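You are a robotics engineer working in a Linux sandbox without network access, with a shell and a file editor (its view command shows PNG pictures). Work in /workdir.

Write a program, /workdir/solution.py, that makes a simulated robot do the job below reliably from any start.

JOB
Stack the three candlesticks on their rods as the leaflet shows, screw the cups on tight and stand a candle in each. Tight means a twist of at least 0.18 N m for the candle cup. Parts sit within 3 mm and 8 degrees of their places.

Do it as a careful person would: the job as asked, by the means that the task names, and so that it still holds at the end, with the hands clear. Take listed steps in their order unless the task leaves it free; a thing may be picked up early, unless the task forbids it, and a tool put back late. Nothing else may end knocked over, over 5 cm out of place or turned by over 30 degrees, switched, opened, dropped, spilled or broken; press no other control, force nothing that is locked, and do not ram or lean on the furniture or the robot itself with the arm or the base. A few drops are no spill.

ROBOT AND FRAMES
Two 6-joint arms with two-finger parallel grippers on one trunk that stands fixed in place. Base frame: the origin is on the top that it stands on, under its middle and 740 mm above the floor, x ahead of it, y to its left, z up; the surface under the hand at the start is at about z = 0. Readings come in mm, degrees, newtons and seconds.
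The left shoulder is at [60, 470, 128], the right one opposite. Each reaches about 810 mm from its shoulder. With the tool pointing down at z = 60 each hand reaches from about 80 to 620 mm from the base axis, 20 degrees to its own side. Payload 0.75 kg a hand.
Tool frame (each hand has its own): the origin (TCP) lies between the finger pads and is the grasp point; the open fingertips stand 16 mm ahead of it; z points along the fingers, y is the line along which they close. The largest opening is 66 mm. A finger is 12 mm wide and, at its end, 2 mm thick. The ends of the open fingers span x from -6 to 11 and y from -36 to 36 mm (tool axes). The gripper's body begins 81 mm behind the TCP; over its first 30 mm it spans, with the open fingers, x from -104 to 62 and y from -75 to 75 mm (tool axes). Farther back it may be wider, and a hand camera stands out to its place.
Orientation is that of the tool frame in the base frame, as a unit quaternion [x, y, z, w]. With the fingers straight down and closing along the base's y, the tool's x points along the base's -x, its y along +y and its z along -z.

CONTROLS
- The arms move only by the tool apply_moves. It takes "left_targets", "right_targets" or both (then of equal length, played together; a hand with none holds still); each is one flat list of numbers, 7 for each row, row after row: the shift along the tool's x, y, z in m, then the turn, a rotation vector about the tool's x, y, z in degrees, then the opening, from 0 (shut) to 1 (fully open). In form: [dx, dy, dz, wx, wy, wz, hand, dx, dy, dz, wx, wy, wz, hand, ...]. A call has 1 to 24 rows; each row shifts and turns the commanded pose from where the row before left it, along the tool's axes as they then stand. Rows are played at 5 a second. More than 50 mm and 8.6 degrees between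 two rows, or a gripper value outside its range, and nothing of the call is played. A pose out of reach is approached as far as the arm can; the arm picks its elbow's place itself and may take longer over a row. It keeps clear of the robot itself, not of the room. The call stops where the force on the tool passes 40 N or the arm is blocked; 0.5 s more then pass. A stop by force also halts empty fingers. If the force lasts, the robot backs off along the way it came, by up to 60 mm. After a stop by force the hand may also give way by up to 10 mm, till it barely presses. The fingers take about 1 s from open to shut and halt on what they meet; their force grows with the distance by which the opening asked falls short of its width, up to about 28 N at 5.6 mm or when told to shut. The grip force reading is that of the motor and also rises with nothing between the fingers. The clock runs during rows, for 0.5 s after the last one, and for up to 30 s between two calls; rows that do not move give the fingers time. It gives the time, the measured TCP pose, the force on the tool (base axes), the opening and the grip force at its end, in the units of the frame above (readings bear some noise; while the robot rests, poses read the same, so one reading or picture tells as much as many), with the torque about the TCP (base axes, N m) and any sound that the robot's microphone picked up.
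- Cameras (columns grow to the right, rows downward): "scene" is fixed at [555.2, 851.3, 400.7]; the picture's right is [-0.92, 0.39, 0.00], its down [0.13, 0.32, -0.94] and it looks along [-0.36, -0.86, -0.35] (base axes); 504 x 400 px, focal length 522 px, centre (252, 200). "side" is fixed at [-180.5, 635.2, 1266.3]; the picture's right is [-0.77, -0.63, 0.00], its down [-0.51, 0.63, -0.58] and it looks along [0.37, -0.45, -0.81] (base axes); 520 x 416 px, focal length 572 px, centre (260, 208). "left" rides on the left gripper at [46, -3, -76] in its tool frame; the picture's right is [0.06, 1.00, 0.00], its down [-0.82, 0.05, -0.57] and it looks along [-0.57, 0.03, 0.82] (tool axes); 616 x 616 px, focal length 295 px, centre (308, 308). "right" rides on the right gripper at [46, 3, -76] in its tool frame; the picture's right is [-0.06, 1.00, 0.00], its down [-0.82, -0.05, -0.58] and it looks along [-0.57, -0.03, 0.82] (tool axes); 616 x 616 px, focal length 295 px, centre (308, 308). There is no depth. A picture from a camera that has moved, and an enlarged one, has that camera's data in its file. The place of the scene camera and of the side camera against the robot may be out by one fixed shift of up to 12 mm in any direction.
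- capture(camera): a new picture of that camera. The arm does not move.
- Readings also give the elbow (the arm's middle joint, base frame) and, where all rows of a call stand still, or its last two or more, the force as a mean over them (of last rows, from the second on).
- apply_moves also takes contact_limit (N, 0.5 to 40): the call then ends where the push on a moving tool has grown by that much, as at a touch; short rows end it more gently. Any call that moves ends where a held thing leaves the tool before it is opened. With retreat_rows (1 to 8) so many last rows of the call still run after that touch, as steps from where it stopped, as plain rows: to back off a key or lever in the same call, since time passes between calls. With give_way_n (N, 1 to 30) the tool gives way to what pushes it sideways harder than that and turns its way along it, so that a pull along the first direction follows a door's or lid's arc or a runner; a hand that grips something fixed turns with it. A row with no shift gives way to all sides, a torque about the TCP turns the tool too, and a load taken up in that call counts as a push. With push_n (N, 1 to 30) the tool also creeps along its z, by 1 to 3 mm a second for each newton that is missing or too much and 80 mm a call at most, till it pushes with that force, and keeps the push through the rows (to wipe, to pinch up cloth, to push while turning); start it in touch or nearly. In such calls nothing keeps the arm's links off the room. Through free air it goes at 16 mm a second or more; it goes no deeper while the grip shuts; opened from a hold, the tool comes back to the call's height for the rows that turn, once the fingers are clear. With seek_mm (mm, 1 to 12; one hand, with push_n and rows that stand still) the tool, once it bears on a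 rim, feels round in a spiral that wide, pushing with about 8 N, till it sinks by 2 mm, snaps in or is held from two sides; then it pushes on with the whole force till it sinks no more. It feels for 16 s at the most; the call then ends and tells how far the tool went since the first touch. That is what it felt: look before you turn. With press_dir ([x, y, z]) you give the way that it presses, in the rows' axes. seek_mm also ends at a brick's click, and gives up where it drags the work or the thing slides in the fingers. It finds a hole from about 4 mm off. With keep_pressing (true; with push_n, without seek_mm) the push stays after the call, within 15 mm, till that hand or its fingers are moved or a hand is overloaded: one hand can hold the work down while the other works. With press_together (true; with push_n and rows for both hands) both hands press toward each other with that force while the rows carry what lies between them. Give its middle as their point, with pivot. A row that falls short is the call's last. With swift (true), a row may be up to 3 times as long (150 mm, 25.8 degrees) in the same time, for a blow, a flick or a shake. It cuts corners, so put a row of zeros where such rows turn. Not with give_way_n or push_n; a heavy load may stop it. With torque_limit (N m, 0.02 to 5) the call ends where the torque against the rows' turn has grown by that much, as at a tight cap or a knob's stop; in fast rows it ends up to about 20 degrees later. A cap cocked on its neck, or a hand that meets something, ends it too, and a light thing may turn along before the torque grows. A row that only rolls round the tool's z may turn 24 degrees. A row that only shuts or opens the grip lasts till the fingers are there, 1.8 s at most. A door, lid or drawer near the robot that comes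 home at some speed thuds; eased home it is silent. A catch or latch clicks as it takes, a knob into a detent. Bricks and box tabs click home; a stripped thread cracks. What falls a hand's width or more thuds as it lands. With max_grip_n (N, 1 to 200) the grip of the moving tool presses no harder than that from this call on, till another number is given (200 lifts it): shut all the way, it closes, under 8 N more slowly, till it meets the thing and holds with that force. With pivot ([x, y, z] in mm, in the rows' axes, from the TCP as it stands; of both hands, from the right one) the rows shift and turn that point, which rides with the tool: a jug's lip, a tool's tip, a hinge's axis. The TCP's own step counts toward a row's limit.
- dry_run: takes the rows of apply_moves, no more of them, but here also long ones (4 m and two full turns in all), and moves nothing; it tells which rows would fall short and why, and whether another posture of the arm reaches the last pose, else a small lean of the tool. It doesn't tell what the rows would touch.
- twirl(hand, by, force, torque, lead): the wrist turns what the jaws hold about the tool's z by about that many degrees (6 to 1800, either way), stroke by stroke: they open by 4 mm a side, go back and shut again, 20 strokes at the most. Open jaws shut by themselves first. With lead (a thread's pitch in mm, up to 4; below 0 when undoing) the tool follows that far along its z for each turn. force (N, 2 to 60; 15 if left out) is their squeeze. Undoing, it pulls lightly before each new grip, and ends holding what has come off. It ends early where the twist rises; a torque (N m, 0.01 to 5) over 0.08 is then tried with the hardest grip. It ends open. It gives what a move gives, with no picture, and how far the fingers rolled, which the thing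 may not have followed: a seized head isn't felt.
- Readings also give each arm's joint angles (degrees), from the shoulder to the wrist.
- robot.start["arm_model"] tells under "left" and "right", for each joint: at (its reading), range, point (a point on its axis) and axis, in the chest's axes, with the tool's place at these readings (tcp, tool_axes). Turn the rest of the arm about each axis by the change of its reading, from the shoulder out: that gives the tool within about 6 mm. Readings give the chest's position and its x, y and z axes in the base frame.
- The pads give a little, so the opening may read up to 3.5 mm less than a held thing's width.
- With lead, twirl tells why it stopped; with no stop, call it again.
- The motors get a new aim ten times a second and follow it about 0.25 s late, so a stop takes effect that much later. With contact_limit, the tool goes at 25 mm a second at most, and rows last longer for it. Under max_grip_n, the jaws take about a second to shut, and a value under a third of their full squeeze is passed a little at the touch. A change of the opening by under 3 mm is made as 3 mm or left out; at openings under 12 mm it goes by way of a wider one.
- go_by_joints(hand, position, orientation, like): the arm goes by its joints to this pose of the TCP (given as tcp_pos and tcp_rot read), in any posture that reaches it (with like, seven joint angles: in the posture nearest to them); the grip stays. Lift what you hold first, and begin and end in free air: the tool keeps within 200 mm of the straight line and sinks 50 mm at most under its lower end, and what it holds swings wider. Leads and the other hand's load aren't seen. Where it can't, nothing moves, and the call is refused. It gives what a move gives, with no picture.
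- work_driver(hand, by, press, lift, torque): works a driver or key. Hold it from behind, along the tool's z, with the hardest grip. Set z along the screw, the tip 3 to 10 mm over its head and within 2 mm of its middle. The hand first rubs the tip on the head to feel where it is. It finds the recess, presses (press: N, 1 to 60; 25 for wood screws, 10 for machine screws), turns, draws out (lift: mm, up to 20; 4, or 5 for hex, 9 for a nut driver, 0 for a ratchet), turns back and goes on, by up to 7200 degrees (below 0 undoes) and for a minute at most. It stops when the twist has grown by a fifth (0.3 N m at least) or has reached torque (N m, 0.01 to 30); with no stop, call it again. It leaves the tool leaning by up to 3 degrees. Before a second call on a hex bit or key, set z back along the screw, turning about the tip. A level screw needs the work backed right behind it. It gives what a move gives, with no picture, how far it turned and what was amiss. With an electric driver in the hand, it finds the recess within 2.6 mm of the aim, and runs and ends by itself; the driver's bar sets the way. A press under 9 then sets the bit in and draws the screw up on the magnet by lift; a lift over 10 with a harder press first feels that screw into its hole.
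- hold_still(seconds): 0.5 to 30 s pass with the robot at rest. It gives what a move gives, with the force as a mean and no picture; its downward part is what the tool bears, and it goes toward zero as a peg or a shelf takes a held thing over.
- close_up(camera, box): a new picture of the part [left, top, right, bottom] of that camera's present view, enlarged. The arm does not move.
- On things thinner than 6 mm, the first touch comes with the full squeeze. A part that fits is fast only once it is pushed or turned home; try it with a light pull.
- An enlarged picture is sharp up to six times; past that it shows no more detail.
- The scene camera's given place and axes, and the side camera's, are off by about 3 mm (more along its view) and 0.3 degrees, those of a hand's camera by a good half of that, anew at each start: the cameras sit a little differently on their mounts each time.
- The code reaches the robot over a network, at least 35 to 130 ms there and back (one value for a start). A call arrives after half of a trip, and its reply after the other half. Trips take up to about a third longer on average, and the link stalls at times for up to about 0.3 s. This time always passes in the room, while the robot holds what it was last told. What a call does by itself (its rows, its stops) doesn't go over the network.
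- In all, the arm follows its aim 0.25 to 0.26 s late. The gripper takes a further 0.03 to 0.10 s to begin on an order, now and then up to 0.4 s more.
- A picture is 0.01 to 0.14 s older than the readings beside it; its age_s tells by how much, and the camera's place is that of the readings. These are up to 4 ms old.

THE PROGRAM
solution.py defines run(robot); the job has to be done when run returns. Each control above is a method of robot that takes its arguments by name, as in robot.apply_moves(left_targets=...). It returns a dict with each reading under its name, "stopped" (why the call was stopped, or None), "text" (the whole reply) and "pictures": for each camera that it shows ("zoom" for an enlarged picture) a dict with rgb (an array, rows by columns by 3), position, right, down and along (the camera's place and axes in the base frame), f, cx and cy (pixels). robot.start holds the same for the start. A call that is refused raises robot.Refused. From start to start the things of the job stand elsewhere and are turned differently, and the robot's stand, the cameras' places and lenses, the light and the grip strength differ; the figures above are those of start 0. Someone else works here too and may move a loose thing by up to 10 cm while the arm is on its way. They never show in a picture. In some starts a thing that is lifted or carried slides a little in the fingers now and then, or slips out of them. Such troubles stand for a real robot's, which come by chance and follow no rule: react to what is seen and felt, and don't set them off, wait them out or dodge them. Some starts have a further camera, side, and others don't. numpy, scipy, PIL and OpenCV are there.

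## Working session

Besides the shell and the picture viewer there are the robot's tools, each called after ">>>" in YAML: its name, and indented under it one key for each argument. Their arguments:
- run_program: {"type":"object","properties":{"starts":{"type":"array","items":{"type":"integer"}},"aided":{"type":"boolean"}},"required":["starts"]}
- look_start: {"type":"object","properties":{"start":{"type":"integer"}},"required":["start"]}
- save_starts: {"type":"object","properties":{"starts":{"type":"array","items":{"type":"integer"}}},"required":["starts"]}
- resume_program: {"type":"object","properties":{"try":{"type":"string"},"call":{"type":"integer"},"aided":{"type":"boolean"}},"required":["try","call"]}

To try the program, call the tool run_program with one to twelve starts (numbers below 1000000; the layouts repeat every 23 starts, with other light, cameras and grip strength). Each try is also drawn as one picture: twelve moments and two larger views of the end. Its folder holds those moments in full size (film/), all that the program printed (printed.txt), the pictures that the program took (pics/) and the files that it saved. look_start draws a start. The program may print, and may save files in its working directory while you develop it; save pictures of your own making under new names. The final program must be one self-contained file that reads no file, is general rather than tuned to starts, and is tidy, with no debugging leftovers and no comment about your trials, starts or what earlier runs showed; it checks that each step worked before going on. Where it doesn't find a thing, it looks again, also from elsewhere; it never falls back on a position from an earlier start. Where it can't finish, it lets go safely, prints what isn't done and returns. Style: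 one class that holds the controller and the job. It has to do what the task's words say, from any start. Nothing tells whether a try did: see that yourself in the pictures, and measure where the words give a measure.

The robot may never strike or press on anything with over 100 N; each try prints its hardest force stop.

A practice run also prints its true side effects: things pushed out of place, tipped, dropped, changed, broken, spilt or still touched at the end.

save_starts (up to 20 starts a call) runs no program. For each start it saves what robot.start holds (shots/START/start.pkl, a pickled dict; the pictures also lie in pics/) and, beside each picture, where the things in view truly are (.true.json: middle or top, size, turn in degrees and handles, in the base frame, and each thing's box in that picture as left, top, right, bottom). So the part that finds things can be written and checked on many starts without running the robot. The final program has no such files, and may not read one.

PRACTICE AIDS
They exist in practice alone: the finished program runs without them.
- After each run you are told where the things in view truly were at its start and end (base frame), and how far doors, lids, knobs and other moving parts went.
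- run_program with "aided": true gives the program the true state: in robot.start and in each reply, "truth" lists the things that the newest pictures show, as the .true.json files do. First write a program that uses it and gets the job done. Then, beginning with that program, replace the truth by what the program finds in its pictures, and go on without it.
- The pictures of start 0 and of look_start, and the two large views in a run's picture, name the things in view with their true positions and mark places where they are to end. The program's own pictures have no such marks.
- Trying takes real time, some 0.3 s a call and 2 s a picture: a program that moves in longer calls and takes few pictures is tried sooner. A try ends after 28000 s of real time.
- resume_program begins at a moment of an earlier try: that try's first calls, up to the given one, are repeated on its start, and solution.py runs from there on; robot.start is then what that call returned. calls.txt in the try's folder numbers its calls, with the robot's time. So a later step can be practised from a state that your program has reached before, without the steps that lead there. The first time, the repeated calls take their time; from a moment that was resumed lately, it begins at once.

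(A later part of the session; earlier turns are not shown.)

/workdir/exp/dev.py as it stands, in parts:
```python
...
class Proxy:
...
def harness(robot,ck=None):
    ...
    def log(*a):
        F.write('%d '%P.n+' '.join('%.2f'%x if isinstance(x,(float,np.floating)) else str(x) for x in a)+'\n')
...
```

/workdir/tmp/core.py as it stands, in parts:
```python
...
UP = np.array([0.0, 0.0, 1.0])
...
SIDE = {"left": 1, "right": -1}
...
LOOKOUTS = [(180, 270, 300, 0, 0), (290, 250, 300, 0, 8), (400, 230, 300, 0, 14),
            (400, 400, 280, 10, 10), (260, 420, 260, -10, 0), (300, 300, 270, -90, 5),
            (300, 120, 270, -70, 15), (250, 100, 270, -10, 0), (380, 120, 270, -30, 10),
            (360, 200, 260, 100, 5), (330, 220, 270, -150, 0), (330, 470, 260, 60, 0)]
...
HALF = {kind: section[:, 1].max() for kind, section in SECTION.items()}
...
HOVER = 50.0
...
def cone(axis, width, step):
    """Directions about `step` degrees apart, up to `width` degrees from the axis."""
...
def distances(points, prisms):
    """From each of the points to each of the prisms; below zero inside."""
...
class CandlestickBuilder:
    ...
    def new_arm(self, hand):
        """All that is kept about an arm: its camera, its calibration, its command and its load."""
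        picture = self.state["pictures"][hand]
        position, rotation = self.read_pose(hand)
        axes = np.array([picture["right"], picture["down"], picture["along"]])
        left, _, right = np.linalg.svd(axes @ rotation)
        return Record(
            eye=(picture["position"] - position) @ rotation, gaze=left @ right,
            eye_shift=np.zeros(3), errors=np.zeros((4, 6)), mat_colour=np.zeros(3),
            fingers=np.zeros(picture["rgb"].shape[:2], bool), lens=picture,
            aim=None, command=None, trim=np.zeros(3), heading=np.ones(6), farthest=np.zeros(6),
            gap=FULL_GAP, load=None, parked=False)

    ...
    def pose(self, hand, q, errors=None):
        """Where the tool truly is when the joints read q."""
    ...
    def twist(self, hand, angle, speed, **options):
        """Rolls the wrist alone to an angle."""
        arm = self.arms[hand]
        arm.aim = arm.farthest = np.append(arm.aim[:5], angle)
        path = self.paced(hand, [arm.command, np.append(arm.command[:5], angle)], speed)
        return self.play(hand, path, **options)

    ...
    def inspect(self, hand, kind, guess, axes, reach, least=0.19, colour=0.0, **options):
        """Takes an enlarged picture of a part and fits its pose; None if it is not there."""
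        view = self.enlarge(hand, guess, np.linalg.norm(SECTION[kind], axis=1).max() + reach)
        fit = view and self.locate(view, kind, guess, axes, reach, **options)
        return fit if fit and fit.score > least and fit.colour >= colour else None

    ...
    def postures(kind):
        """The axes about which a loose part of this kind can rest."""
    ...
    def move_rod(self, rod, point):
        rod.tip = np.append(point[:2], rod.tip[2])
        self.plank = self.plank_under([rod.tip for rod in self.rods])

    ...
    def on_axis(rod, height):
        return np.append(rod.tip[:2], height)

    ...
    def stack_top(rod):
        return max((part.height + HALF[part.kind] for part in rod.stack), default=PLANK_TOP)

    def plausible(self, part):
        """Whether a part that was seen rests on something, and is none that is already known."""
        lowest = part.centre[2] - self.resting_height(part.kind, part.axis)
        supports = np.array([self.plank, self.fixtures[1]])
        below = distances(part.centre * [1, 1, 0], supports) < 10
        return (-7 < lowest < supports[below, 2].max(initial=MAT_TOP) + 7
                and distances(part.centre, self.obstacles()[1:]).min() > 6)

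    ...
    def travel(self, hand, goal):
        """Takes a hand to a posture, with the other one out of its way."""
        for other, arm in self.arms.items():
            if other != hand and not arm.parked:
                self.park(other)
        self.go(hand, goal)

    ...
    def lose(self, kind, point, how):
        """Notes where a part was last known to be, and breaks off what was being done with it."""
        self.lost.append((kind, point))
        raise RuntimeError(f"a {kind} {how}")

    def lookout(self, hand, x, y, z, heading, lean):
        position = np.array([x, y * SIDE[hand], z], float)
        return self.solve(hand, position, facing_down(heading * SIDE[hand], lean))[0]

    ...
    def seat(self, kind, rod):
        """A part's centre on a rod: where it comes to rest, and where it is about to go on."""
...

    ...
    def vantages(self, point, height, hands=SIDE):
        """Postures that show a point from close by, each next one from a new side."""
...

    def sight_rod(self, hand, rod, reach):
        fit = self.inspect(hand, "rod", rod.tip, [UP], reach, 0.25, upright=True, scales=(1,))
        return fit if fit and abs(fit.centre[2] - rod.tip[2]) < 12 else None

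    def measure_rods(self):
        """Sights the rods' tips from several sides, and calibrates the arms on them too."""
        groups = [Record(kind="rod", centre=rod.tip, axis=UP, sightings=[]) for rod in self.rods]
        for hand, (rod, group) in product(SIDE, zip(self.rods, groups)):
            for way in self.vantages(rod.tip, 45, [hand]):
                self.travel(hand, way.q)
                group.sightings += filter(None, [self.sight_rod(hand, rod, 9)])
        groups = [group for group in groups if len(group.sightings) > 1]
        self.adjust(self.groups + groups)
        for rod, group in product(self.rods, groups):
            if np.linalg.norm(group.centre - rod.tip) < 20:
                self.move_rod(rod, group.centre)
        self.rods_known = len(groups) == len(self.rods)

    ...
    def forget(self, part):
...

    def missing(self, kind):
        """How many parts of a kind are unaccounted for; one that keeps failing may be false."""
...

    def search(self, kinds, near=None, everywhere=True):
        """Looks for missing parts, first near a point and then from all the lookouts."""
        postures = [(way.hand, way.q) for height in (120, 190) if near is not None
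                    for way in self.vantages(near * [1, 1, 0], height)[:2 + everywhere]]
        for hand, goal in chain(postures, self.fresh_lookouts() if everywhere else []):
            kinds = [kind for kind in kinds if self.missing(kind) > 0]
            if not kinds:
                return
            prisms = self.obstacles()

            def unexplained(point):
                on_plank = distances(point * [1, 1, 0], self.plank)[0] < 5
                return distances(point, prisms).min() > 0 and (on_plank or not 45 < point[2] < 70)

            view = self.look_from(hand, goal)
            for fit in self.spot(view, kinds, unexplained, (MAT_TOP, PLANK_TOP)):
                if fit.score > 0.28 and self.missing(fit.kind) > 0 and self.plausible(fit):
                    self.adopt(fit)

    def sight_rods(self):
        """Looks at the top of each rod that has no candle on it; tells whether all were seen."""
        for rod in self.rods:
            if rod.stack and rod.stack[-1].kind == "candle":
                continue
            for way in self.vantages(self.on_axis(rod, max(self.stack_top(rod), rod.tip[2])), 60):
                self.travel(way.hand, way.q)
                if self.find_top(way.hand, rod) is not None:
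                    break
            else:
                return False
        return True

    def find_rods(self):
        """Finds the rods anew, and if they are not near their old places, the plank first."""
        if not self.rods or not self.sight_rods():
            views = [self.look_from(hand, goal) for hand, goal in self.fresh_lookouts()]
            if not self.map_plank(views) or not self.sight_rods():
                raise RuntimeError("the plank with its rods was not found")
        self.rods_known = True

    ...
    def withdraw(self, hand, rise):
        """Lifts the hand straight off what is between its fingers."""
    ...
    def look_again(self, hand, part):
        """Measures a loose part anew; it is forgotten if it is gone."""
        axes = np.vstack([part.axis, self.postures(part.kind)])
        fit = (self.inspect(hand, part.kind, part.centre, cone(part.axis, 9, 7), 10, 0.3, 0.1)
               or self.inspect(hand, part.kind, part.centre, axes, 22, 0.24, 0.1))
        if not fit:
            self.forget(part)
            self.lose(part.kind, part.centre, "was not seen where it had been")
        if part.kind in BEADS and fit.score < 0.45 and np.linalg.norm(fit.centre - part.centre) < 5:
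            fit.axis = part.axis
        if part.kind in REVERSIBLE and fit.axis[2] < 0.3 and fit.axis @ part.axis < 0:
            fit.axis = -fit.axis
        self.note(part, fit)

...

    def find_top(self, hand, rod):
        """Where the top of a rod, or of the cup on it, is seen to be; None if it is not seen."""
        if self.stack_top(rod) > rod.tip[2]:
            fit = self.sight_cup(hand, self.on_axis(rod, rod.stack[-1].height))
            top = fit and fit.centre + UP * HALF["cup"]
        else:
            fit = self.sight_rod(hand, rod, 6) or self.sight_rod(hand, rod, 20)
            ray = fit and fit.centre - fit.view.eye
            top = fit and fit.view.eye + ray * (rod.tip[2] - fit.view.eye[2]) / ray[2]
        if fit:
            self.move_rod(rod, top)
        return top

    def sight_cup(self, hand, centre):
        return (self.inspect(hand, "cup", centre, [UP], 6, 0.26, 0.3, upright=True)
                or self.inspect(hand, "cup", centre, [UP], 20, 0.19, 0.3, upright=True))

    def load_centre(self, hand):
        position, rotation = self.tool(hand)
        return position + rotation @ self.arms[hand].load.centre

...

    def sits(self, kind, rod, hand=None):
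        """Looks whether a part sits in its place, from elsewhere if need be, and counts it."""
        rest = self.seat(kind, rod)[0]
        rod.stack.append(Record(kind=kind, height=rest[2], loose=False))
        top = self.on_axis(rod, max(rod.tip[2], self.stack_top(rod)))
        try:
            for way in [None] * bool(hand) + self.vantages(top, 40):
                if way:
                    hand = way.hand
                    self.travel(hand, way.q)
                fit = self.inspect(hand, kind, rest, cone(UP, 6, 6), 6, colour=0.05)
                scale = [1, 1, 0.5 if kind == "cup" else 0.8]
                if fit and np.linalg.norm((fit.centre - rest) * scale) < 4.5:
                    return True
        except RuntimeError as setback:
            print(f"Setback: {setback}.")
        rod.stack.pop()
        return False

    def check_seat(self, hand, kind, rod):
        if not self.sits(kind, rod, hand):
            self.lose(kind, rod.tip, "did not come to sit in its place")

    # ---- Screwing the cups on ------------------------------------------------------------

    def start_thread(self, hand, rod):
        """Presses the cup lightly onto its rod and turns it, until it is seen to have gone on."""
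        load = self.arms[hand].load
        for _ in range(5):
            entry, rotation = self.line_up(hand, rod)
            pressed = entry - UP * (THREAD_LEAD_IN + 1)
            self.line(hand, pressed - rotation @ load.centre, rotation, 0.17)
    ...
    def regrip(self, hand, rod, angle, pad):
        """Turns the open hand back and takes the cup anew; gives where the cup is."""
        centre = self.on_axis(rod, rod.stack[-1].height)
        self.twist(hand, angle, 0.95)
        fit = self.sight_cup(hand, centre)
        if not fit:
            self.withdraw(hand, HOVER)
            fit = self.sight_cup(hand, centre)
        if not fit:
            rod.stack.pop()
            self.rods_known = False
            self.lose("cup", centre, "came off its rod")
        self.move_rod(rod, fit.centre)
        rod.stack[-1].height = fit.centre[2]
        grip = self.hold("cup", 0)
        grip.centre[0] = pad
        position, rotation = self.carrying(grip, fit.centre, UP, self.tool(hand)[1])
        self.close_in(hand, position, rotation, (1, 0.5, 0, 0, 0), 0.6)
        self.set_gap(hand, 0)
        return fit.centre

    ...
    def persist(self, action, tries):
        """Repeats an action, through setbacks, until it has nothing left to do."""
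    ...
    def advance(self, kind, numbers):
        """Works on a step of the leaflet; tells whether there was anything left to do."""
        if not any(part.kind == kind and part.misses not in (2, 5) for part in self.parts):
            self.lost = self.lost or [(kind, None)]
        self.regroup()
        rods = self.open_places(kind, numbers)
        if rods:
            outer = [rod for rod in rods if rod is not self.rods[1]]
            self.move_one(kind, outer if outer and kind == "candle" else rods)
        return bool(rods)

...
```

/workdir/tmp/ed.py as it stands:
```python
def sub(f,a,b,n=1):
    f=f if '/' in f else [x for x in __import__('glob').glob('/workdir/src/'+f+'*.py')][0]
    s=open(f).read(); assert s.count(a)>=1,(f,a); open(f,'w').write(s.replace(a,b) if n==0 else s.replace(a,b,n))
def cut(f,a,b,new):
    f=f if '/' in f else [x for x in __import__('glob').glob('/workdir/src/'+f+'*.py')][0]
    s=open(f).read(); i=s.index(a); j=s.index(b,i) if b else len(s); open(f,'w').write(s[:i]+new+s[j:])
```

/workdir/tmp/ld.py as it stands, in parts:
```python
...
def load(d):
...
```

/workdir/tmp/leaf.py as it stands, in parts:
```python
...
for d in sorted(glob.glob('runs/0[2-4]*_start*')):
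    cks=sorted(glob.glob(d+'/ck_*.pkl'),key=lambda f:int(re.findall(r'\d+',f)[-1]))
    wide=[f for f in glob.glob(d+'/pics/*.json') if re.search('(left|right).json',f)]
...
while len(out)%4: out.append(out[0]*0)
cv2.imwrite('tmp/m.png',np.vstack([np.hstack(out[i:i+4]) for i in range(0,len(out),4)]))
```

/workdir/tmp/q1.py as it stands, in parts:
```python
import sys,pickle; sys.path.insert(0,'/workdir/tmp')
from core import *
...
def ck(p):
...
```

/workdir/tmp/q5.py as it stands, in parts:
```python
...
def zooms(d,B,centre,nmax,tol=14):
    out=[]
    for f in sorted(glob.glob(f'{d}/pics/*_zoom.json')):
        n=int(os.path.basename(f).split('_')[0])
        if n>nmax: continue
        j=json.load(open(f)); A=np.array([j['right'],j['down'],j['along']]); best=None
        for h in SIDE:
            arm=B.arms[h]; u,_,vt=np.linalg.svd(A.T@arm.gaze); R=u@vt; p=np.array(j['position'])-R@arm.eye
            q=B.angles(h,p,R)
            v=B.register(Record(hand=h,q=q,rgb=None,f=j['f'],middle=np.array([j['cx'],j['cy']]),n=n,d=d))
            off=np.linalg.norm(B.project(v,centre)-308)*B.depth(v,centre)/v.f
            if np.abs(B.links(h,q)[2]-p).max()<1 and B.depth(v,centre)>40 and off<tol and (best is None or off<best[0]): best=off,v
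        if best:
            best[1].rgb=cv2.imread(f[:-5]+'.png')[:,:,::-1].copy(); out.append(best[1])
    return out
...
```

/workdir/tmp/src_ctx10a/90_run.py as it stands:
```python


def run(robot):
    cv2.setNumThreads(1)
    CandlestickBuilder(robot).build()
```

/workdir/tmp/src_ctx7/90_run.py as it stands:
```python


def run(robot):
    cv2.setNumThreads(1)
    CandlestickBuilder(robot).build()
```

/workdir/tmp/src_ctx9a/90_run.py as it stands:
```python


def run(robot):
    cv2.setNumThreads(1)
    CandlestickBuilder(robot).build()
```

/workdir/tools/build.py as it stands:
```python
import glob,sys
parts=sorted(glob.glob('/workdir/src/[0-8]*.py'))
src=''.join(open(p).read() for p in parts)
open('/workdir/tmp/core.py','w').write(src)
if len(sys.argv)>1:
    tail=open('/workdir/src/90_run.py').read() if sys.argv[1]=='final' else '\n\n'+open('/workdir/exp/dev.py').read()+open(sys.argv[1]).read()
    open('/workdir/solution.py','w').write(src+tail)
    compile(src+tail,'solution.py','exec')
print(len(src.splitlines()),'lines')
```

```bash
cd /workdir; cut -c1-170 runs/049_start293/log.txt | head -110
```

```text
265   adopt large bead [398.9 185.8  25. ] [0. 0. 1.] 3.04 [0.56, 0.53, 0.57, 0.59, 0.5, 0.52, 0.61, 0.46, 0.58]
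265   adopt small bead [243.5 197.1  19.6] [0. 0. 1.] 2.93 [0.61, 0.61, 0.58, 0.59, 0.48, 0.6, 0.58, 0.59]
265   adopt disc [401.  113.1  15.8] [0. 0. 1.] 2.72 [0.56, 0.33, 0.59, 0.62, 0.52, 0.53, 0.62, 0.5, 0.5]
265   adopt disc [525.  211.1  13.2] [ 0.4 -0.   0.9] 2.44 [0.55, 0.56, 0.57, 0.57, 0.57, 0.57, 0.56, 0.55]
265   adopt cup [441.5 -43.2  27. ] [0. 0. 1.] 2.39 [0.52, 0.52, 0.52, 0.49, 0.53, 0.52, 0.52, 0.52, 0.51]
265   adopt cup [ 246.6 -263.1   26.8] [0. 0. 1.] 2.19 [0.51, 0.61, 0.5, 0.48, 0.52, 0.51, 0.51]
265   adopt large bead [226.7 136.6  25.3] [0. 0. 1.] 2.18 [0.56, 0.58, 0.59, 0.56, 0.58, 0.58]
265   adopt disc [ 264.6 -392.9   14.9] [0. 0. 1.] 2.09 [0.54, 0.59, 0.59, 0.53, 0.55, 0.58]
265   adopt plate [495.6 297.5  14. ] [0. 0. 1.] 2.04 [0.48, 0.52, 0.57, 0.54, 0.57, 0.53, 0.54]
265   adopt candle [ 436.4 -359.6   49.6] [0. 0. 1.] 1.94 [0.48, 0.45, 0.52, 0.51, 0.47, 0.52, 0.5]
265   adopt plate [ 438.9 -246.4   14.2] [0. 0. 1.] 1.68 [0.46, 0.55, 0.54, 0.53, 0.5, 0.46]
265   adopt foot [190.7 -40.7  20.6] [0. 0. 1.] 1.58 [0.45, 0.46, 0.42, 0.43, 0.41, 0.43, 0.48, 0.41]
265   adopt spool [ 422.3 -483.    26. ] [0. 0. 1.] 1.44 [0.46, 0.46, 0.51, 0.47, 0.47, 0.53]
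265   adopt large bead [ 466.5 -107.1   25.3] [0. 0. 1.] 1.21 [0.53, 0.49, 0.52, 0.56]
265   adopt foot [ 173.5 -176.2   21.1] [0. 0. 1.] 1.17 [0.52, 0.46, 0.48, 0.45, 0.41]
265   adopt plate [160.9 188.9  12.4] [-0.3 -0.   1. ] 1.12 [0.6, 0.6, 0.59]
265   adopt candle [ 479.6 -433.4   49.8] [0. 0. 1.] 1.06 [0.5, 0.51, 0.48, 0.46]
265   adopt candle [ 349.7 -504.    48. ] [0. 0. 1.] 1.04 [0.39, 0.52, 0.48, 0.52]
265   adopt cup [ 192.4 -455.3   27.2] [0. 0. 1.] 0.92 [0.51, 0.57, 0.46]
265   adopt foot [ 157.1 -360.4   16.9] [-0.2  0.   1. ] 0.41 [0.48, 0.4]
268   inspect rod OK sc 0.55 col 1.00 at [313.8  37.9 130.8] d [ 0.  -0.8  0.8] tilt 0.0
270   inspect rod OK sc 0.50 col 1.00 at [311.8  35.4 127.4] d [-2.  -3.4 -2.6] tilt 0.0
273   inspect rod OK sc 0.56 col 1.00 at [314.6  37.6 129.1] d [ 0.9 -1.2 -0.9] tilt 0.0
276   inspect rod OK sc 0.50 col 1.00 at [315.  -62.4 186.1] d [ 1.3 -1.1  1.1] tilt 0.0
278   inspect rod OK sc 0.48 col 1.00 at [316.5 -64.4 183.7] d [ 2.8 -3.2 -1.3] tilt 0.0
280   inspect rod OK sc 0.44 col 1.00 at [314.4 -66.  183.1] d [ 0.7 -4.7 -1.9] tilt 0.0
283   inspect rod OK sc 0.54 col 1.00 at [314.7  38.7 131.5] d [ 0.9 -0.   1.5] tilt 0.0
285   inspect rod OK sc 0.39 col 1.00 at [313.   41.5 130.1] d [-0.7  2.8  0.1] tilt 0.0
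288   inspect rod OK sc 0.52 col 1.00 at [315.4  38.3 131.5] d [ 1.6 -0.5  1.5] tilt 0.0
290   inspect rod OK sc 0.46 col 1.00 at [315.2 -61.6 186.6] d [ 1.5 -0.3  1.6] tilt 0.0
292   inspect rod OK sc 0.54 col 1.00 at [313.9 -61.1 188.6] d [0.1 0.1 3.6] tilt 0.0
295   inspect rod OK sc 0.48 col 1.00 at [312.6 -59.3 184.8] d [-1.2  2.  -0.2] tilt 0.0
297   inspect rod OK sc 0.50 col 1.00 at [ 315.2 -162.4  131.9] d [ 1.5 -1.1  1.9] tilt 0.0
299   inspect rod OK sc 0.43 col 1.00 at [ 313.7 -160.2  130. ] d [-0.  1. -0.] tilt 0.0
302   inspect rod OK sc 0.50 col 1.00 at [ 316.  -162.   131.3] d [ 2.2 -0.8  1.3] tilt 0.0
302 rods [array([314.7,  37.6, 130. ]), array([315.4, -62.8, 185. ]), array([ 315.6, -163.6,  130. ])]
302 MOVE foot t=321 real=655 cpu=79
313 pick right foot [190.9 -41.6  20.9] [0. 0. 1.] tilt 10
316   inspect foot OK sc 0.44 col 0.71 at [190.9 -42.4  22. ] d [ 0.  -0.8  1.1] tilt 1.0
322   inspect foot OK sc 0.41 col 0.52 at [190.3 -43.5  69.7] d [ 0.1 -0.5 -0.1] tilt 0.5
322   load [ 1.2 -0.1  6.6] t 9.3 y 0.5
322   gap 52.80
324   inspect foot OK sc 0.42 col 0.54 at [333.7 -37.8 208.8] d [-0.   0.1 -0.1] tilt 0.3
324   load [ 1.2 -0.1  6.7] t 9.2 y 0.3
325   inspect rod OK sc 0.56 col 1.00 at [315.1 -63.3 186.7] d [-0.3 -0.4  1.7] tilt 0.0
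328   lined [315.4 -63.  197. ] off [-0.3  0.1  6. ]
335   lower 93.72 sunk 93.43 off [ -0.3   0.3 -93.4] F [1.3 2.3 5.9]
338   inspect foot OK sc 0.34 col 0.75 at [315.7 -62.   54. ] d [0.3 1.  1. ] tilt 0.6
338 MOVE foot t=363 real=733 cpu=80
348 pick right foot [ 173.7 -177.5   21.1] [0. 0. 1.] tilt 10
350   inspect foot OK sc 0.41 col 0.69 at [ 173.6 -178.9   22.3] d [-0.1 -1.4  1.2] tilt 1.1
356   inspect foot OK sc 0.40 col 0.52 at [ 173.2 -178.5   71.9] d [ 0.3 -0.3  0.2] tilt 1.0
356   load [-0.2 -0.3  4.9] t 9.2 y 0.7
356   gap 51.00
358   inspect foot OK sc 0.44 col 0.39 at [351.9  36.9 155.4] d [-0.1 -0.   0.1] tilt 0.4
358   load [-0.1 -0.2  4.8] t 9.1 y 0.3
359   inspect rod OK sc 0.53 col 1.00 at [314.7  37.2 130.3] d [ 0.1 -0.4  0.3] tilt 0.0
362   lined [314.7  37.3 142. ] off [ 0.4 -0.3  5.6]
369   lower 88.50 sunk 89.04 off [  0.5  -0.3 -89. ] F [0.2 3.4 5.4]
372   inspect foot OK sc 0.40 col 0.78 at [315.5  37.4  53.6] d [0.8 0.1 0.6] tilt 0.5
372 MOVE foot t=400 real=828 cpu=80
381 pick right foot [ 157.5 -361.9   16.2] [-0.2  0.   1. ] tilt 30
385   inspect foot OK sc 0.40 col 0.71 at [ 155.4 -363.    16.8] d [-2.1 -1.2  0.6] tilt 14.6
391   inspect foot OK sc 0.43 col 0.27 at [ 181.2 -341.9   52.4] d [0.2 0.1 1. ] tilt 14.9
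391   load [-1.7  0.2  5.8] t 30.2 y 0.2
391   gap 52.80
394   inspect foot OK sc 0.37 col 0.61 at [ 325.9 -143.2  161.9] d [-0.   0.  -0.1] tilt 0.5
394   load [-1.7  0.2  5.9] t 30.2 y 0.2
395   inspect rod OK sc 0.48 col 1.00 at [ 316.1 -163.6  130.6] d [ 0.5 -0.1  0.6] tilt 0.0
398   lined [ 316.4 -163.3  142. ] off [0.2 0.2 5.9]
407   lower 88.50 sunk 84.92 off [  4.3   2.9 -84.9] F [ 0.1 -3.4  1.2]
410   inspect foot OK sc 0.29 col 0.70 at [ 320.6 -159.5   54.5] d [4.2 3.8 1.5] tilt 1.1
412   inspect foot OK sc 0.36 col 0.77 at [ 319.9 -159.    53.9] d [3.5 4.2 0.9] tilt 0.5
414   inspect foot REJECTED sc 0.19 col 0.68 at [ 319.8 -158.6   54. ] d [3.4 4.7 1. ] tilt 0.9
417   inspect foot OK sc 0.37 col 0.83 at [ 319.7 -158.9   53.7] d [3.3 4.3 0.7] tilt 0.5
417 SETBACK lose a foot did not come to sit in its place
417 search ['foot'] [ 316.4 -163.3  130. ]
423   adopt foot [ 519.1 -125.4   34.7] [ 0.6 -0.   0.8]  0.31
423 MOVE foot t=470 real=991 cpu=83
430 pick right foot [ 519.1 -125.4   34.7] [ 0.6 -0.   0.8] tilt -40
433   inspect foot REJECTED sc 0.04 col 0.00 at [ 512.8 -116.5   44.8] d [-6.3  8.8 10.1] tilt 44.3
434   inspect foot REJECTED sc 0.07 col 0.00 at [ 504.4 -100.7   38.2] d [-14.7  24.7   3.4] tilt 29.1
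434 SETBACK lose a foot was not seen where it had been
434 search ['foot'] [ 519.1 -125.4   34.7]
511   adopt foot [508.7   0.1  36.6] [ 0.7 -0.   0.7]  0.36
511 MOVE foot t=597 real=1167 cpu=90
518 pick right foot [508.7   0.1  36.6] [ 0.7 -0.   0.7] tilt 50
520   inspect foot REJECTED sc 0.08 col 0.20 at [522.1  -7.4  36. ] d [13.3 -7.5 -0.6] tilt 45.8
521   inspect foot REJECTED sc 0.10 col 0.20 at [527.7 -14.7  24.1] d [ 18.9 -14.8 -12.5] tilt 46.1
521 SETBACK lose a foot was not seen where it had been
521 search ['foot'] [508.7   0.1  36.6]
600   adopt foot [524.4 -75.8  25.3] [ 0.7 -0.   0.7]  0.35
600 MOVE foot t=724 real=1352 cpu=97
607 SETBACK move_one a foot is out of reach
607 MOVE foot t=724 real=1355 cpu=97
614 SETBACK move_one a foot is out of reach
614 search ['foot'] None
687   inspect foot OK sc 0.37 col 0.76 at [ 319.9 -158.8   54.1] d [3.5 4.4 1.1] tilt 0.6
689   inspect foot REJECTED sc 0.19 col 0.64 at [ 319.7 -158.6   53.9] d [3.3 4.7 0.9] tilt 0.8
692   inspect foot OK sc 0.37 col 0.82 at [ 319.9 -158.9   53.9] d [3.5 4.4 0.9] tilt 0.5
692 MOVE foot t=856 real=1538 cpu=104
699 SETBACK move_one a foot is out of reach
699 MOVE foot t=856 real=1541 cpu=105
706 SETBACK move_one a foot is out of reach
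706 MOVE foot t=856 real=1544 cpu=105
713 SETBACK move_one a foot is out of reach
713 search ['foot'] None
788   inspect foot OK sc 0.37 col 0.77 at [ 319.7 -159.    54.2] d [3.3 4.2 1.2] tilt 0.7
790   inspect foot OK sc 0.21 col 0.68 at [ 319.8 -158.1   53.8] d [3.4 5.1 0.8] tilt 0.9
793   inspect foot OK sc 0.37 col 0.82 at [ 319.7 -159.    53.7] d [3.3 4.3 0.7] tilt 0.5
```

```bash
cd /workdir; export OMP_NUM_THREADS=1; cat > tmp/g1.py <<'E'
import sys,glob,json,re; sys.path.insert(0,'/workdir/tmp')
from q1 import *
d='runs/049_start293'; B=ck(d+'/ck_423.pkl'); lf=B.fixtures[0]; print(lf)
js=sorted(glob.glob(d+'/pics/*_zoom.json'),key=lambda f:int(re.findall(r'(\d+)_zoom',f)[0])); out=[]
for g,(a,b) in (([519.1,-125.4,34.7],(417,460)),([508.7,.1,36.6],(470,560)),([524.4,-75.8,25.3],(560,660))):
    g=np.array(g); best=None
    for f in js:
        n=int(re.findall(r'(\d+)_zoom',f)[0])
        if not a<=n<=b: continue
        j=json.load(open(f)); s=np.array([j['right'],j['down'],j['along']])@(g-j['position']); px=s[:2]/s[2]*j['f']+[j['cx'],j['cy']]
        im=cv2.imread(f[:-4]+'png'); e=np.linalg.norm(px-im.shape[0]/2)/j['f']
        if s[2]>0 and e<.09:
            ray=g-j['position']; be=g+ray*(g[2]-9)/-ray[2]; print(n,'%.2f'%e,np.array(j['position']),be,distances(be,lf),distances(g,lf))
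            im=cv2.resize(im,(260,260)); cv2.putText(im,str(n),(4,20),0,.7,(255,0,255),2); out.append(im)
cv2.imwrite('tmp/m.png',np.hstack(out[:7]))
# real parts
seen=set()
for d in sorted(glob.glob('runs/04[579]_start*')):
    L=int(d.split('start')[1])%23
    if L in seen: continue
    seen.add(L); B=ck(sorted(glob.glob(d+'/ck_*.pkl'),key=lambda f:int(re.findall(r'\d+',f)[-1]))[0]); lf=B.fixtures[0]
    eyes=[]
    for h in SIDE:
        for lo in LOOKOUTS:
            p,R=B.pose(h,B.lookout(h,*lo)); eyes.append(p+R@B.arms[h].eye)
    eyes=np.array(eyes)
    for p in B.parts:
        e=eyes[np.linalg.norm(eyes-p.centre,axis=1)<480]; ray=p.centre-e; be=p.centre+ray*((p.centre[2]-9)/-ray[:,2])[:,None]; dd=distances(be,lf)[:,0]
        if dd.min()<5: print(L,p.kind,p.centre,'n',len(e),'min %.0f max %.0f'%(dd.min(),dd.max()),'rej',(dd<0).sum())
E
python3 tmp/g1.py
```

```text
[691.3 -43.7 270.    0.  210.  150.   -1.6   0.6]
557 0.02 [209.5 -78.8 318.1] [538.    7.8   9. ] [8.4] [53.7]
609 0.01 [209.7  99.7 325.3] [541.5 -85.3   9. ] [4.9] [31.5]
650 0.02 [ 211.3 -106.8  319.6] [541.7 -74.1   9. ] [4.7] [31.5]
6 candle [ 512.3 -202.    49. ] n 12 min -10 max 12 rej 4
10 candle [ 500.2 -270.4   48.9] n 11 min 4 max 32 rej 0
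```

View /workdir/tmp/m.png

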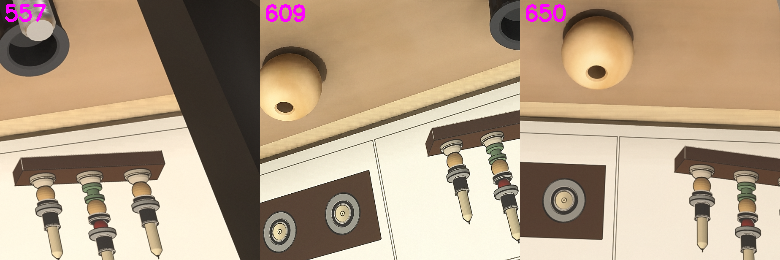

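```bash
cd /workdir; export OMP_NUM_THREADS=1; cp -r src tmp/src_ctx10b; cat > tmp/t3.py <<'E'
import sys; sys.path.insert(0,'/workdir/tmp')
from ed import *
# a second look for what a search finds
cut('60','''        axes = np.vstack([part.axis, self.postures(part.kind)])
        fit = (self.inspect''','''        if not fit:
            self.forget(part)''','''        fit = self.sight_part(hand, part)
''')
sub('55','''    def sight_rod(self, hand, rod, reach):
''','''    def sight_part(self, hand, part):
        """Fits a loose part's pose near where it was, or else in any posture a little way off."""
        axes = np.vstack([part.axis, self.postures(part.kind)])
        return (self.inspect(hand, part.kind, part.centre, cone(part.axis, 9, 7), 10, 0.3, 0.1)
                or self.inspect(hand, part.kind, part.centre, axes, 22, 0.24, 0.1))

    def sight_last(self, hand, rod):
        """Fits the pose of the last part that was put on a rod."""
        kind, centre = rod.stack[-1].kind, self.on_axis(rod, rod.stack[-1].height)
        return (self.inspect(hand, kind, centre, [UP], 6, 0.26, 0.3, upright=True)
                or self.inspect(hand, kind, centre, [UP], 20, 0.19, 0.3, upright=True))

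    def sight_rod(self, hand, rod, reach):
''')
sub('55','''    def measure_rods(self):
''','''    def find_top(self, hand, rod):
        """Where the top of a rod, or of what covers it, is seen to be; None if it is not seen."""
        if self.stack_top(rod) > rod.tip[2]:
            fit = self.sight_last(hand, rod)
            top = fit and fit.centre + UP * HALF[fit.kind]
        else:
            fit = self.sight_rod(hand, rod, 6) or self.sight_rod(hand, rod, 20)
            ray = fit and fit.centre - fit.view.eye
            top = fit and fit.view.eye + ray * (rod.tip[2] - fit.view.eye[2]) / ray[2]
        if fit:
            self.move_rod(rod, top)
        return top

    def top_views(self, rod, height):
        return self.vantages(self.on_axis(rod, max(self.stack_top(rod), rod.tip[2])), height)

    def measure_rods(self):
''')
cut('60','    def find_top(self, hand, rod):','    def load_centre(','')
sub('55','''    def search(self, kinds, near=None, everywhere=True):
''','''    def confirmed(self, fit):
        """Whether a part that was seen from afar shows from close by too."""
        for way in (self.vantages(fit.centre, 90) or self.vantages(fit.centre, 180))[:2]:
            self.travel(way.hand, way.q)
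            if self.sight_part(way.hand, fit):
                return True
        return False

    def search(self, kinds, near=None, everywhere=True):
''')
sub('55','''                if fit.score > 0.28 and self.missing(fit.kind) > 0 and self.plausible(fit):
''','''                if (fit.score > 0.28 and self.missing(fit.kind) > 0 and self.plausible(fit)
                        and self.confirmed(fit)):
''')
cut('55','    def sight_rods(self):','    def find_rods(','''    def sight_rods(self):
        """Looks at the top of each rod; tells whether enough were seen to know where all are."""
        seen = {}
        for number, rod in enumerate(self.rods):
            for way in self.top_views(rod, 60):
                self.travel(way.hand, way.q)
                if self.find_top(way.hand, rod) is not None:
                    seen[number] = rod.tip
                    break
        if len(seen) == 2:
            spacing, first = np.polyfit(list(seen), list(seen.values()), 1)
            for number, rod in enumerate(self.rods):
                self.move_rod(rod, first + spacing * number)
        return len(seen) >= 2

''')
cut('60','    def sits(self, kind, rod, hand=None):','    # ---- Screwing','''    def sits(self, kind, rod, hand=None):
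        """Looks whether a part sits in its place, from elsewhere if need be, and counts it."""
        height = self.seat(kind, rod)[0][2]
        rod.stack.append(Record(kind=kind, height=height, loose=False))
        try:
            for way in [None] * bool(hand) + self.top_views(rod, 40):
                if way:
                    hand = way.hand
                    self.travel(hand, way.q)
                    self.find_top(hand, rod)  # The plank may have shifted.
                rest = self.on_axis(rod, height)
                fit = self.inspect(hand, kind, rest, cone(UP, 6, 6), 6, colour=0.05)
                scale = [1, 1, 0.5 if kind == "cup" else 0.8]
                if fit and np.linalg.norm((fit.centre - rest) * scale) < 4.5:
                    return True
        except RuntimeError as setback:
            print(f"Setback: {setback}.")
        rod.stack.pop()
        return False

    def check_seat(self, hand, kind, rod):
        if not self.sits(kind, rod, hand):
            self.rods_known = False
            self.lose(kind, rod.tip, "did not come to sit in its place")

''')
sub('60','''        centre = self.on_axis(rod, rod.stack[-1].height)
        self.twist(hand, angle, 0.95)
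        fit = self.sight_cup(hand, centre)
        if not fit:
            self.withdraw(hand, HOVER)
            fit = self.sight_cup(hand, centre)
''','''        self.twist(hand, angle, 0.95)
        fit = self.sight_last(hand, rod)
        if not fit:
            self.withdraw(hand, HOVER)
            fit = self.sight_last(hand, rod)
''')
sub('60','self.lose("cup", centre, "came off its rod")','self.lose("cup", rod.tip, "came off its rod")')
sub('70','part.misses not in (2, 5)','part.misses % 3 != 2')
E
python3 tmp/t3.py; grep -n "sight_cup" src/*; cat > exp/e18.py <<'E'
def run(robot):
    # beliefs spoiled on purpose: rods 12 mm off, the middle cup and one candle uncounted
    B=harness(robot,'/workdir/runs/045_start250/ck_1107.pkl')
    try:
        for r in B.rods: B.log([(p.kind,round(p.height)) for p in r.stack]); B.move_rod(r,r.tip+[9,-8,0])
        B.rods[1].stack.pop(); B.rods_known=False; B.lost=[('cup',B.rods[1].tip)]
        B.persist(partial(B.advance,'cup',(0,1,2)),4)
        B.log('CUPS',[len(r.stack) for r in B.rods])
        for r in B.rods: B.move_rod(r,r.tip+[-8,-8,0])
        B.rods[0].stack.pop(); B.log('SITS',B.sits('candle',B.rods[0]),B.rods[0].tip)
        B.log('SITS none',B.sits('candle',B.rods[1]),B.rods[1].tip)
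        B.parts=[]; B.rods_known=False; B.lost=[('candle',np.array([150.,-300,11]))]
        B.persist(partial(B.advance,'candle',(0,1,2)),8)
        B.log('END',[len(r.stack) for r in B.rods])
    except Exception as e: B.log(traceback.format_exc()); print(repr(e))
    B.log('END t=%.0f'%B.state['clock'])
E
python3 tools/build.py exp/e18.py; python3 tmp/lint.py
```

```text
2037 lines
155 methods
unused method __init__
no doc __init__ 11
unread attrs []
```

>>> resume_program:
  try: "045_start250"
  call: 1107

```text
start 250: the program ran to its end; ended at 2153 s after 296 calls; force stops 0; side effects: none; picture: runs/050_start250/film.png
truly, at the start (base frame, mm): candlestick plank middle [315.0, -15.0, 97.0], turned -90.0 degrees; bell foot middle [209.0, -138.0, 21.0], turned 39.0 degrees; large bead middle [458.0, -350.0, 25.0], turned -21.0 degrees; turned disc middle [205.0, -301.0, 15.0], turned -157.0 degrees; drip plate middle [298.0, -326.0, 14.0], turned -64.0 degrees; dinner candle middle [121.0, -359.0, 11.0], turned -107.0 degrees; bell foot middle [297.0, 442.0, 19.0], turned -158.0 degrees; turned spool middle [492.0, -56.0, 26.0], turned -13.0 degrees; large bead middle [333.0, 170.0, 25.0], turned 173.0 degrees; turned disc middle [514.0, 297.0, 15.0], turned -110.0 degrees; small bead middle [203.0, 382.0, 20.0], turned 16.0 degrees; drip plate middle [460.0, 210.0, 14.0], turned -177.0 degrees; dinner candle middle [291.0, -221.0, 52.0], turned 108.0 degrees; bell foot middle [177.0, 198.0, 21.0], turned 99.0 degrees; large bead middle [126.0, 11.0, 18.0], turned 108.0 degrees; turned disc middle [223.0, 303.0, 15.0], turned -96.0 degrees
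truly, at the end (base frame, mm): candlestick plank middle [310.0, -28.0, 97.0], turned -91.0 degrees; bell foot middle [308.0, -128.0, 53.0], turned 125.0 degrees; large bead middle [311.0, -28.0, 115.0], turned 17.0 degrees; turned disc middle [308.0, -128.0, 103.0], turned -180.0 degrees; drip plate middle [308.0, -128.0, 114.0], turned -87.0 degrees; dinner candle middle [311.0, -29.0, 235.0], turned -9.0 degrees; bell foot middle [310.0, -28.0, 53.0], turned 92.0 degrees; turned spool middle [311.0, -28.0, 82.0], turned -6.0 degrees; large bead middle [312.0, 71.0, 81.0], turned -152.0 degrees; turned disc middle [310.0, -29.0, 137.0], turned -139.0 degrees; small bead middle [310.0, -29.0, 153.0], turned 123.0 degrees; drip plate middle [310.0, -29.0, 169.0], turned 132.0 degrees; dinner candle middle [308.0, -128.0, 180.0], turned 115.0 degrees; bell foot middle [312.0, 71.0, 53.0], turned 121.0 degrees; large bead middle [308.0, -128.0, 81.0], turned -146.0 degrees; turned disc middle [313.0, 72.0, 103.0], turned -160.0 degrees
```

```bash
cd /workdir; ls runs | tail -15; grep -v "^ *call\|^ *move" runs/050_start250/log.txt | tail -60
```

```text
047_start262
047_start263
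047_start269
048_start254
049_start277
049_start278
049_start282
049_start284
049_start285
049_start291
049_start293
049_start294
049_start295
049_start296
050_start250
1235 SITS True [310.7  74.6 130. ]
1238   inspect candle REJECTED sc 0.10 col 0.09 at [293.5 -31.4 222.4] d [-6.7  3.5 -9.6] tilt 0.0
1239   inspect candle REJECTED sc 0.15 col 0.04 at [304.1 -45.2 218.5] d [  3.8 -10.3 -13.5] tilt 0.0
1240   inspect candle REJECTED sc 0.12 col 0.04 at [300.  -39.5 247.6] d [-0.2 -4.6 15.6] tilt 3.3
1243   inspect candle REJECTED sc 0.11 col 0.16 at [294.6 -42.1 230.5] d [-5.7 -7.2 -1.5] tilt 0.0
1244   inspect candle REJECTED sc 0.11 col 0.19 at [294.5 -42.5 233.4] d [-5.7 -7.6  1.4] tilt 0.0
1245   inspect candle REJECTED sc 0.11 col 0.14 at [294.5 -39.3 227.6] d [-5.8 -4.4 -4.4] tilt 5.7
1248   inspect candle REJECTED sc 0.09 col 0.03 at [307.8 -32.7 226. ] d [ 7.5  2.2 -6. ] tilt 0.0
1249   inspect candle REJECTED sc 0.08 col 0.04 at [315.6 -29.1 227.2] d [15.4  5.8 -4.8] tilt 0.0
1250   inspect candle REJECTED sc 0.10 col 0.04 at [305.9 -31.4 222.9] d [ 5.6  3.5 -9.1] tilt 1.2
1250 SITS none False [300.3 -34.9 185. ]
1253   inspect candle OK sc 0.44 col 0.57 at [311.   74.4 178.6] d [ 0.3 -0.2  1.6] tilt 0.0
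1256   inspect cup REJECTED sc 0.08 col 0.55 at [301.4 -38.3 195.8] d [ 1.1 -3.4  4.8] tilt 0.0
1257   inspect cup OK sc 0.43 col 0.78 at [308.9 -26.2 191.9] d [8.6 8.7 0.9] tilt 0.0
1259   inspect candle REJECTED sc 0.18 col 0.35 at [ 305.9 -127.6  152.4] d [  7.2   6.8 -24.6] tilt 0.0
1260   inspect candle OK sc 0.44 col 0.41 at [ 306.3 -126.9  178.6] d [7.6 7.5 1.6] tilt 0.0
1260 rods [array([311. ,  74.4, 130. ]), array([308.9, -26.2, 185. ]), array([ 306.3, -126.9,  130. ])]
1260 search ['candle'] [ 150. -300.   11.]
1268   inspect candle OK sc 0.45 col 0.64 at [ 122.  -359.6   10.9] d [-0.8 -0.3  0.7] tilt 89.3
1268   adopt candle [ 122.8 -359.3   10.2] [-1.   0.3  0. ]  0.45
1268 MOVE candle t=2012 real=582 cpu=14
1306   inspect candle OK sc 0.39 col 0.36 at [ 121.1 -360.5   10.8] d [-1.7 -1.1  0.6] tilt 92.2
1309 SHORT ar as the arm can: row 2 (row 2: the arm would meet the robot's body; short by 4.0 mm and 0.0 degrees)
1320   inspect candle OK sc 0.43 col 0.36 at [ 119.3 -311.3   10.3] d [-1.8 -0.8 -0.5] tilt 90.9
1320 MOVE candle t=2045 real=647 cpu=15
1339 pick right candle [ 119.3 -311.3   10.3] [-1.   0.3 -0. ] tilt 115
1344   inspect candle OK sc 0.37 col 0.84 at [ 120.6 -311.    11.1] d [1.3 0.3 0.8] tilt 91.0
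1350   inspect candle OK sc 0.37 col 0.49 at [ 123.3 -303.1   59.5] d [ 1.  -0.5  0.1] tilt 90.5
1350   load [19.8  0.2  3.1] t 115.5 y -1.3
1350   gap 20.50
1350 set_down right [ 450. -100.   20.] [0. 1. 0.]
1353   inspect candle OK sc 0.42 col 0.52 at [ 453.9 -100.8   45.1] d [ 0.1  0.9 -0. ] tilt 90.9
1353   load [19.   0.1  3.5] t 116.1 y -1.1
1357   adopt candle [ 450. -100.   20.] [0. 1. 0.]  
1359   inspect candle OK sc 0.39 col 0.70 at [450.2 -99.5  21.3] d [0.2 0.5 1.3] tilt 90.3
1359 MOVE candle t=2082 real=726 cpu=19
1359 pick left candle [450.2 -99.5  21.3] [-0.  1. -0.] tilt -50
1362   inspect candle OK sc 0.52 col 0.42 at [449.7 -97.5  19.4] d [-0.5  2.  -1.9] tilt 89.5
1368   inspect candle OK sc 0.40 col 0.50 at [449.2 -97.   62. ] d [-0.2 -0.3 -0.5] tilt 89.7
1368   load [-10.3  -0.2  26. ] t -50.1 y 1.1
1368   gap 20.50
1368 set_down left [220. 210.  49.] [0. 0. 1.]
1371   inspect candle OK sc 0.45 col 0.54 at [220.9 207.   73.2] d [0.1 0.1 0.2] tilt 0.4
1371   load [-10.2  -0.2  25.8] t -49.9 y 1.0
1375   adopt candle [220. 210.  49.] [0. 0. 1.]  
1377   inspect candle OK sc 0.54 col 0.52 at [219.9 210.   48.6] d [-0.1 -0.  -0.4] tilt 0.3
1377 MOVE candle t=2116 real=798 cpu=20
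1377 pick left candle [219.9 210.   48.6] [0. 0. 1.] tilt 30
1379   inspect candle OK sc 0.46 col 0.32 at [220.4 211.2  50.4] d [0.5 1.3 1.8] tilt 1.2
1385   inspect candle OK sc 0.32 col 0.12 at [219.6 212.1  94.6] d [ 0.7 -1.5 -2.4] tilt 1.3
1385   load [11.9 -0.1 29.7] t 30.8 y 0.2
1385   gap 20.50
1387   inspect candle OK sc 0.33 col 0.43 at [327.1 -39.5 259.7] d [-1.   2.8  1. ] tilt 0.5
1387   load [13.9  0.1 27.3] t 31.3 y 0.1
1388   inspect cup OK sc 0.40 col 0.90 at [308.8 -26.7 192.3] d [-0.1 -0.5  1.3] tilt 0.0
1395   lined [308.8 -26.7 249.3] off [ 0.1 -0.6  4.1]
1400   lower 16.85 sunk 15.21 off [ -0.3   0.7 -15.2] F [-7.2 13.4 -7.6]
1403   inspect candle OK sc 0.43 col 0.50 at [308.9 -26.7 234.5] d [ 0.1 -0.   2.5] tilt 1.2
1403 END [6, 8, 6]
1403 END t=2153
```

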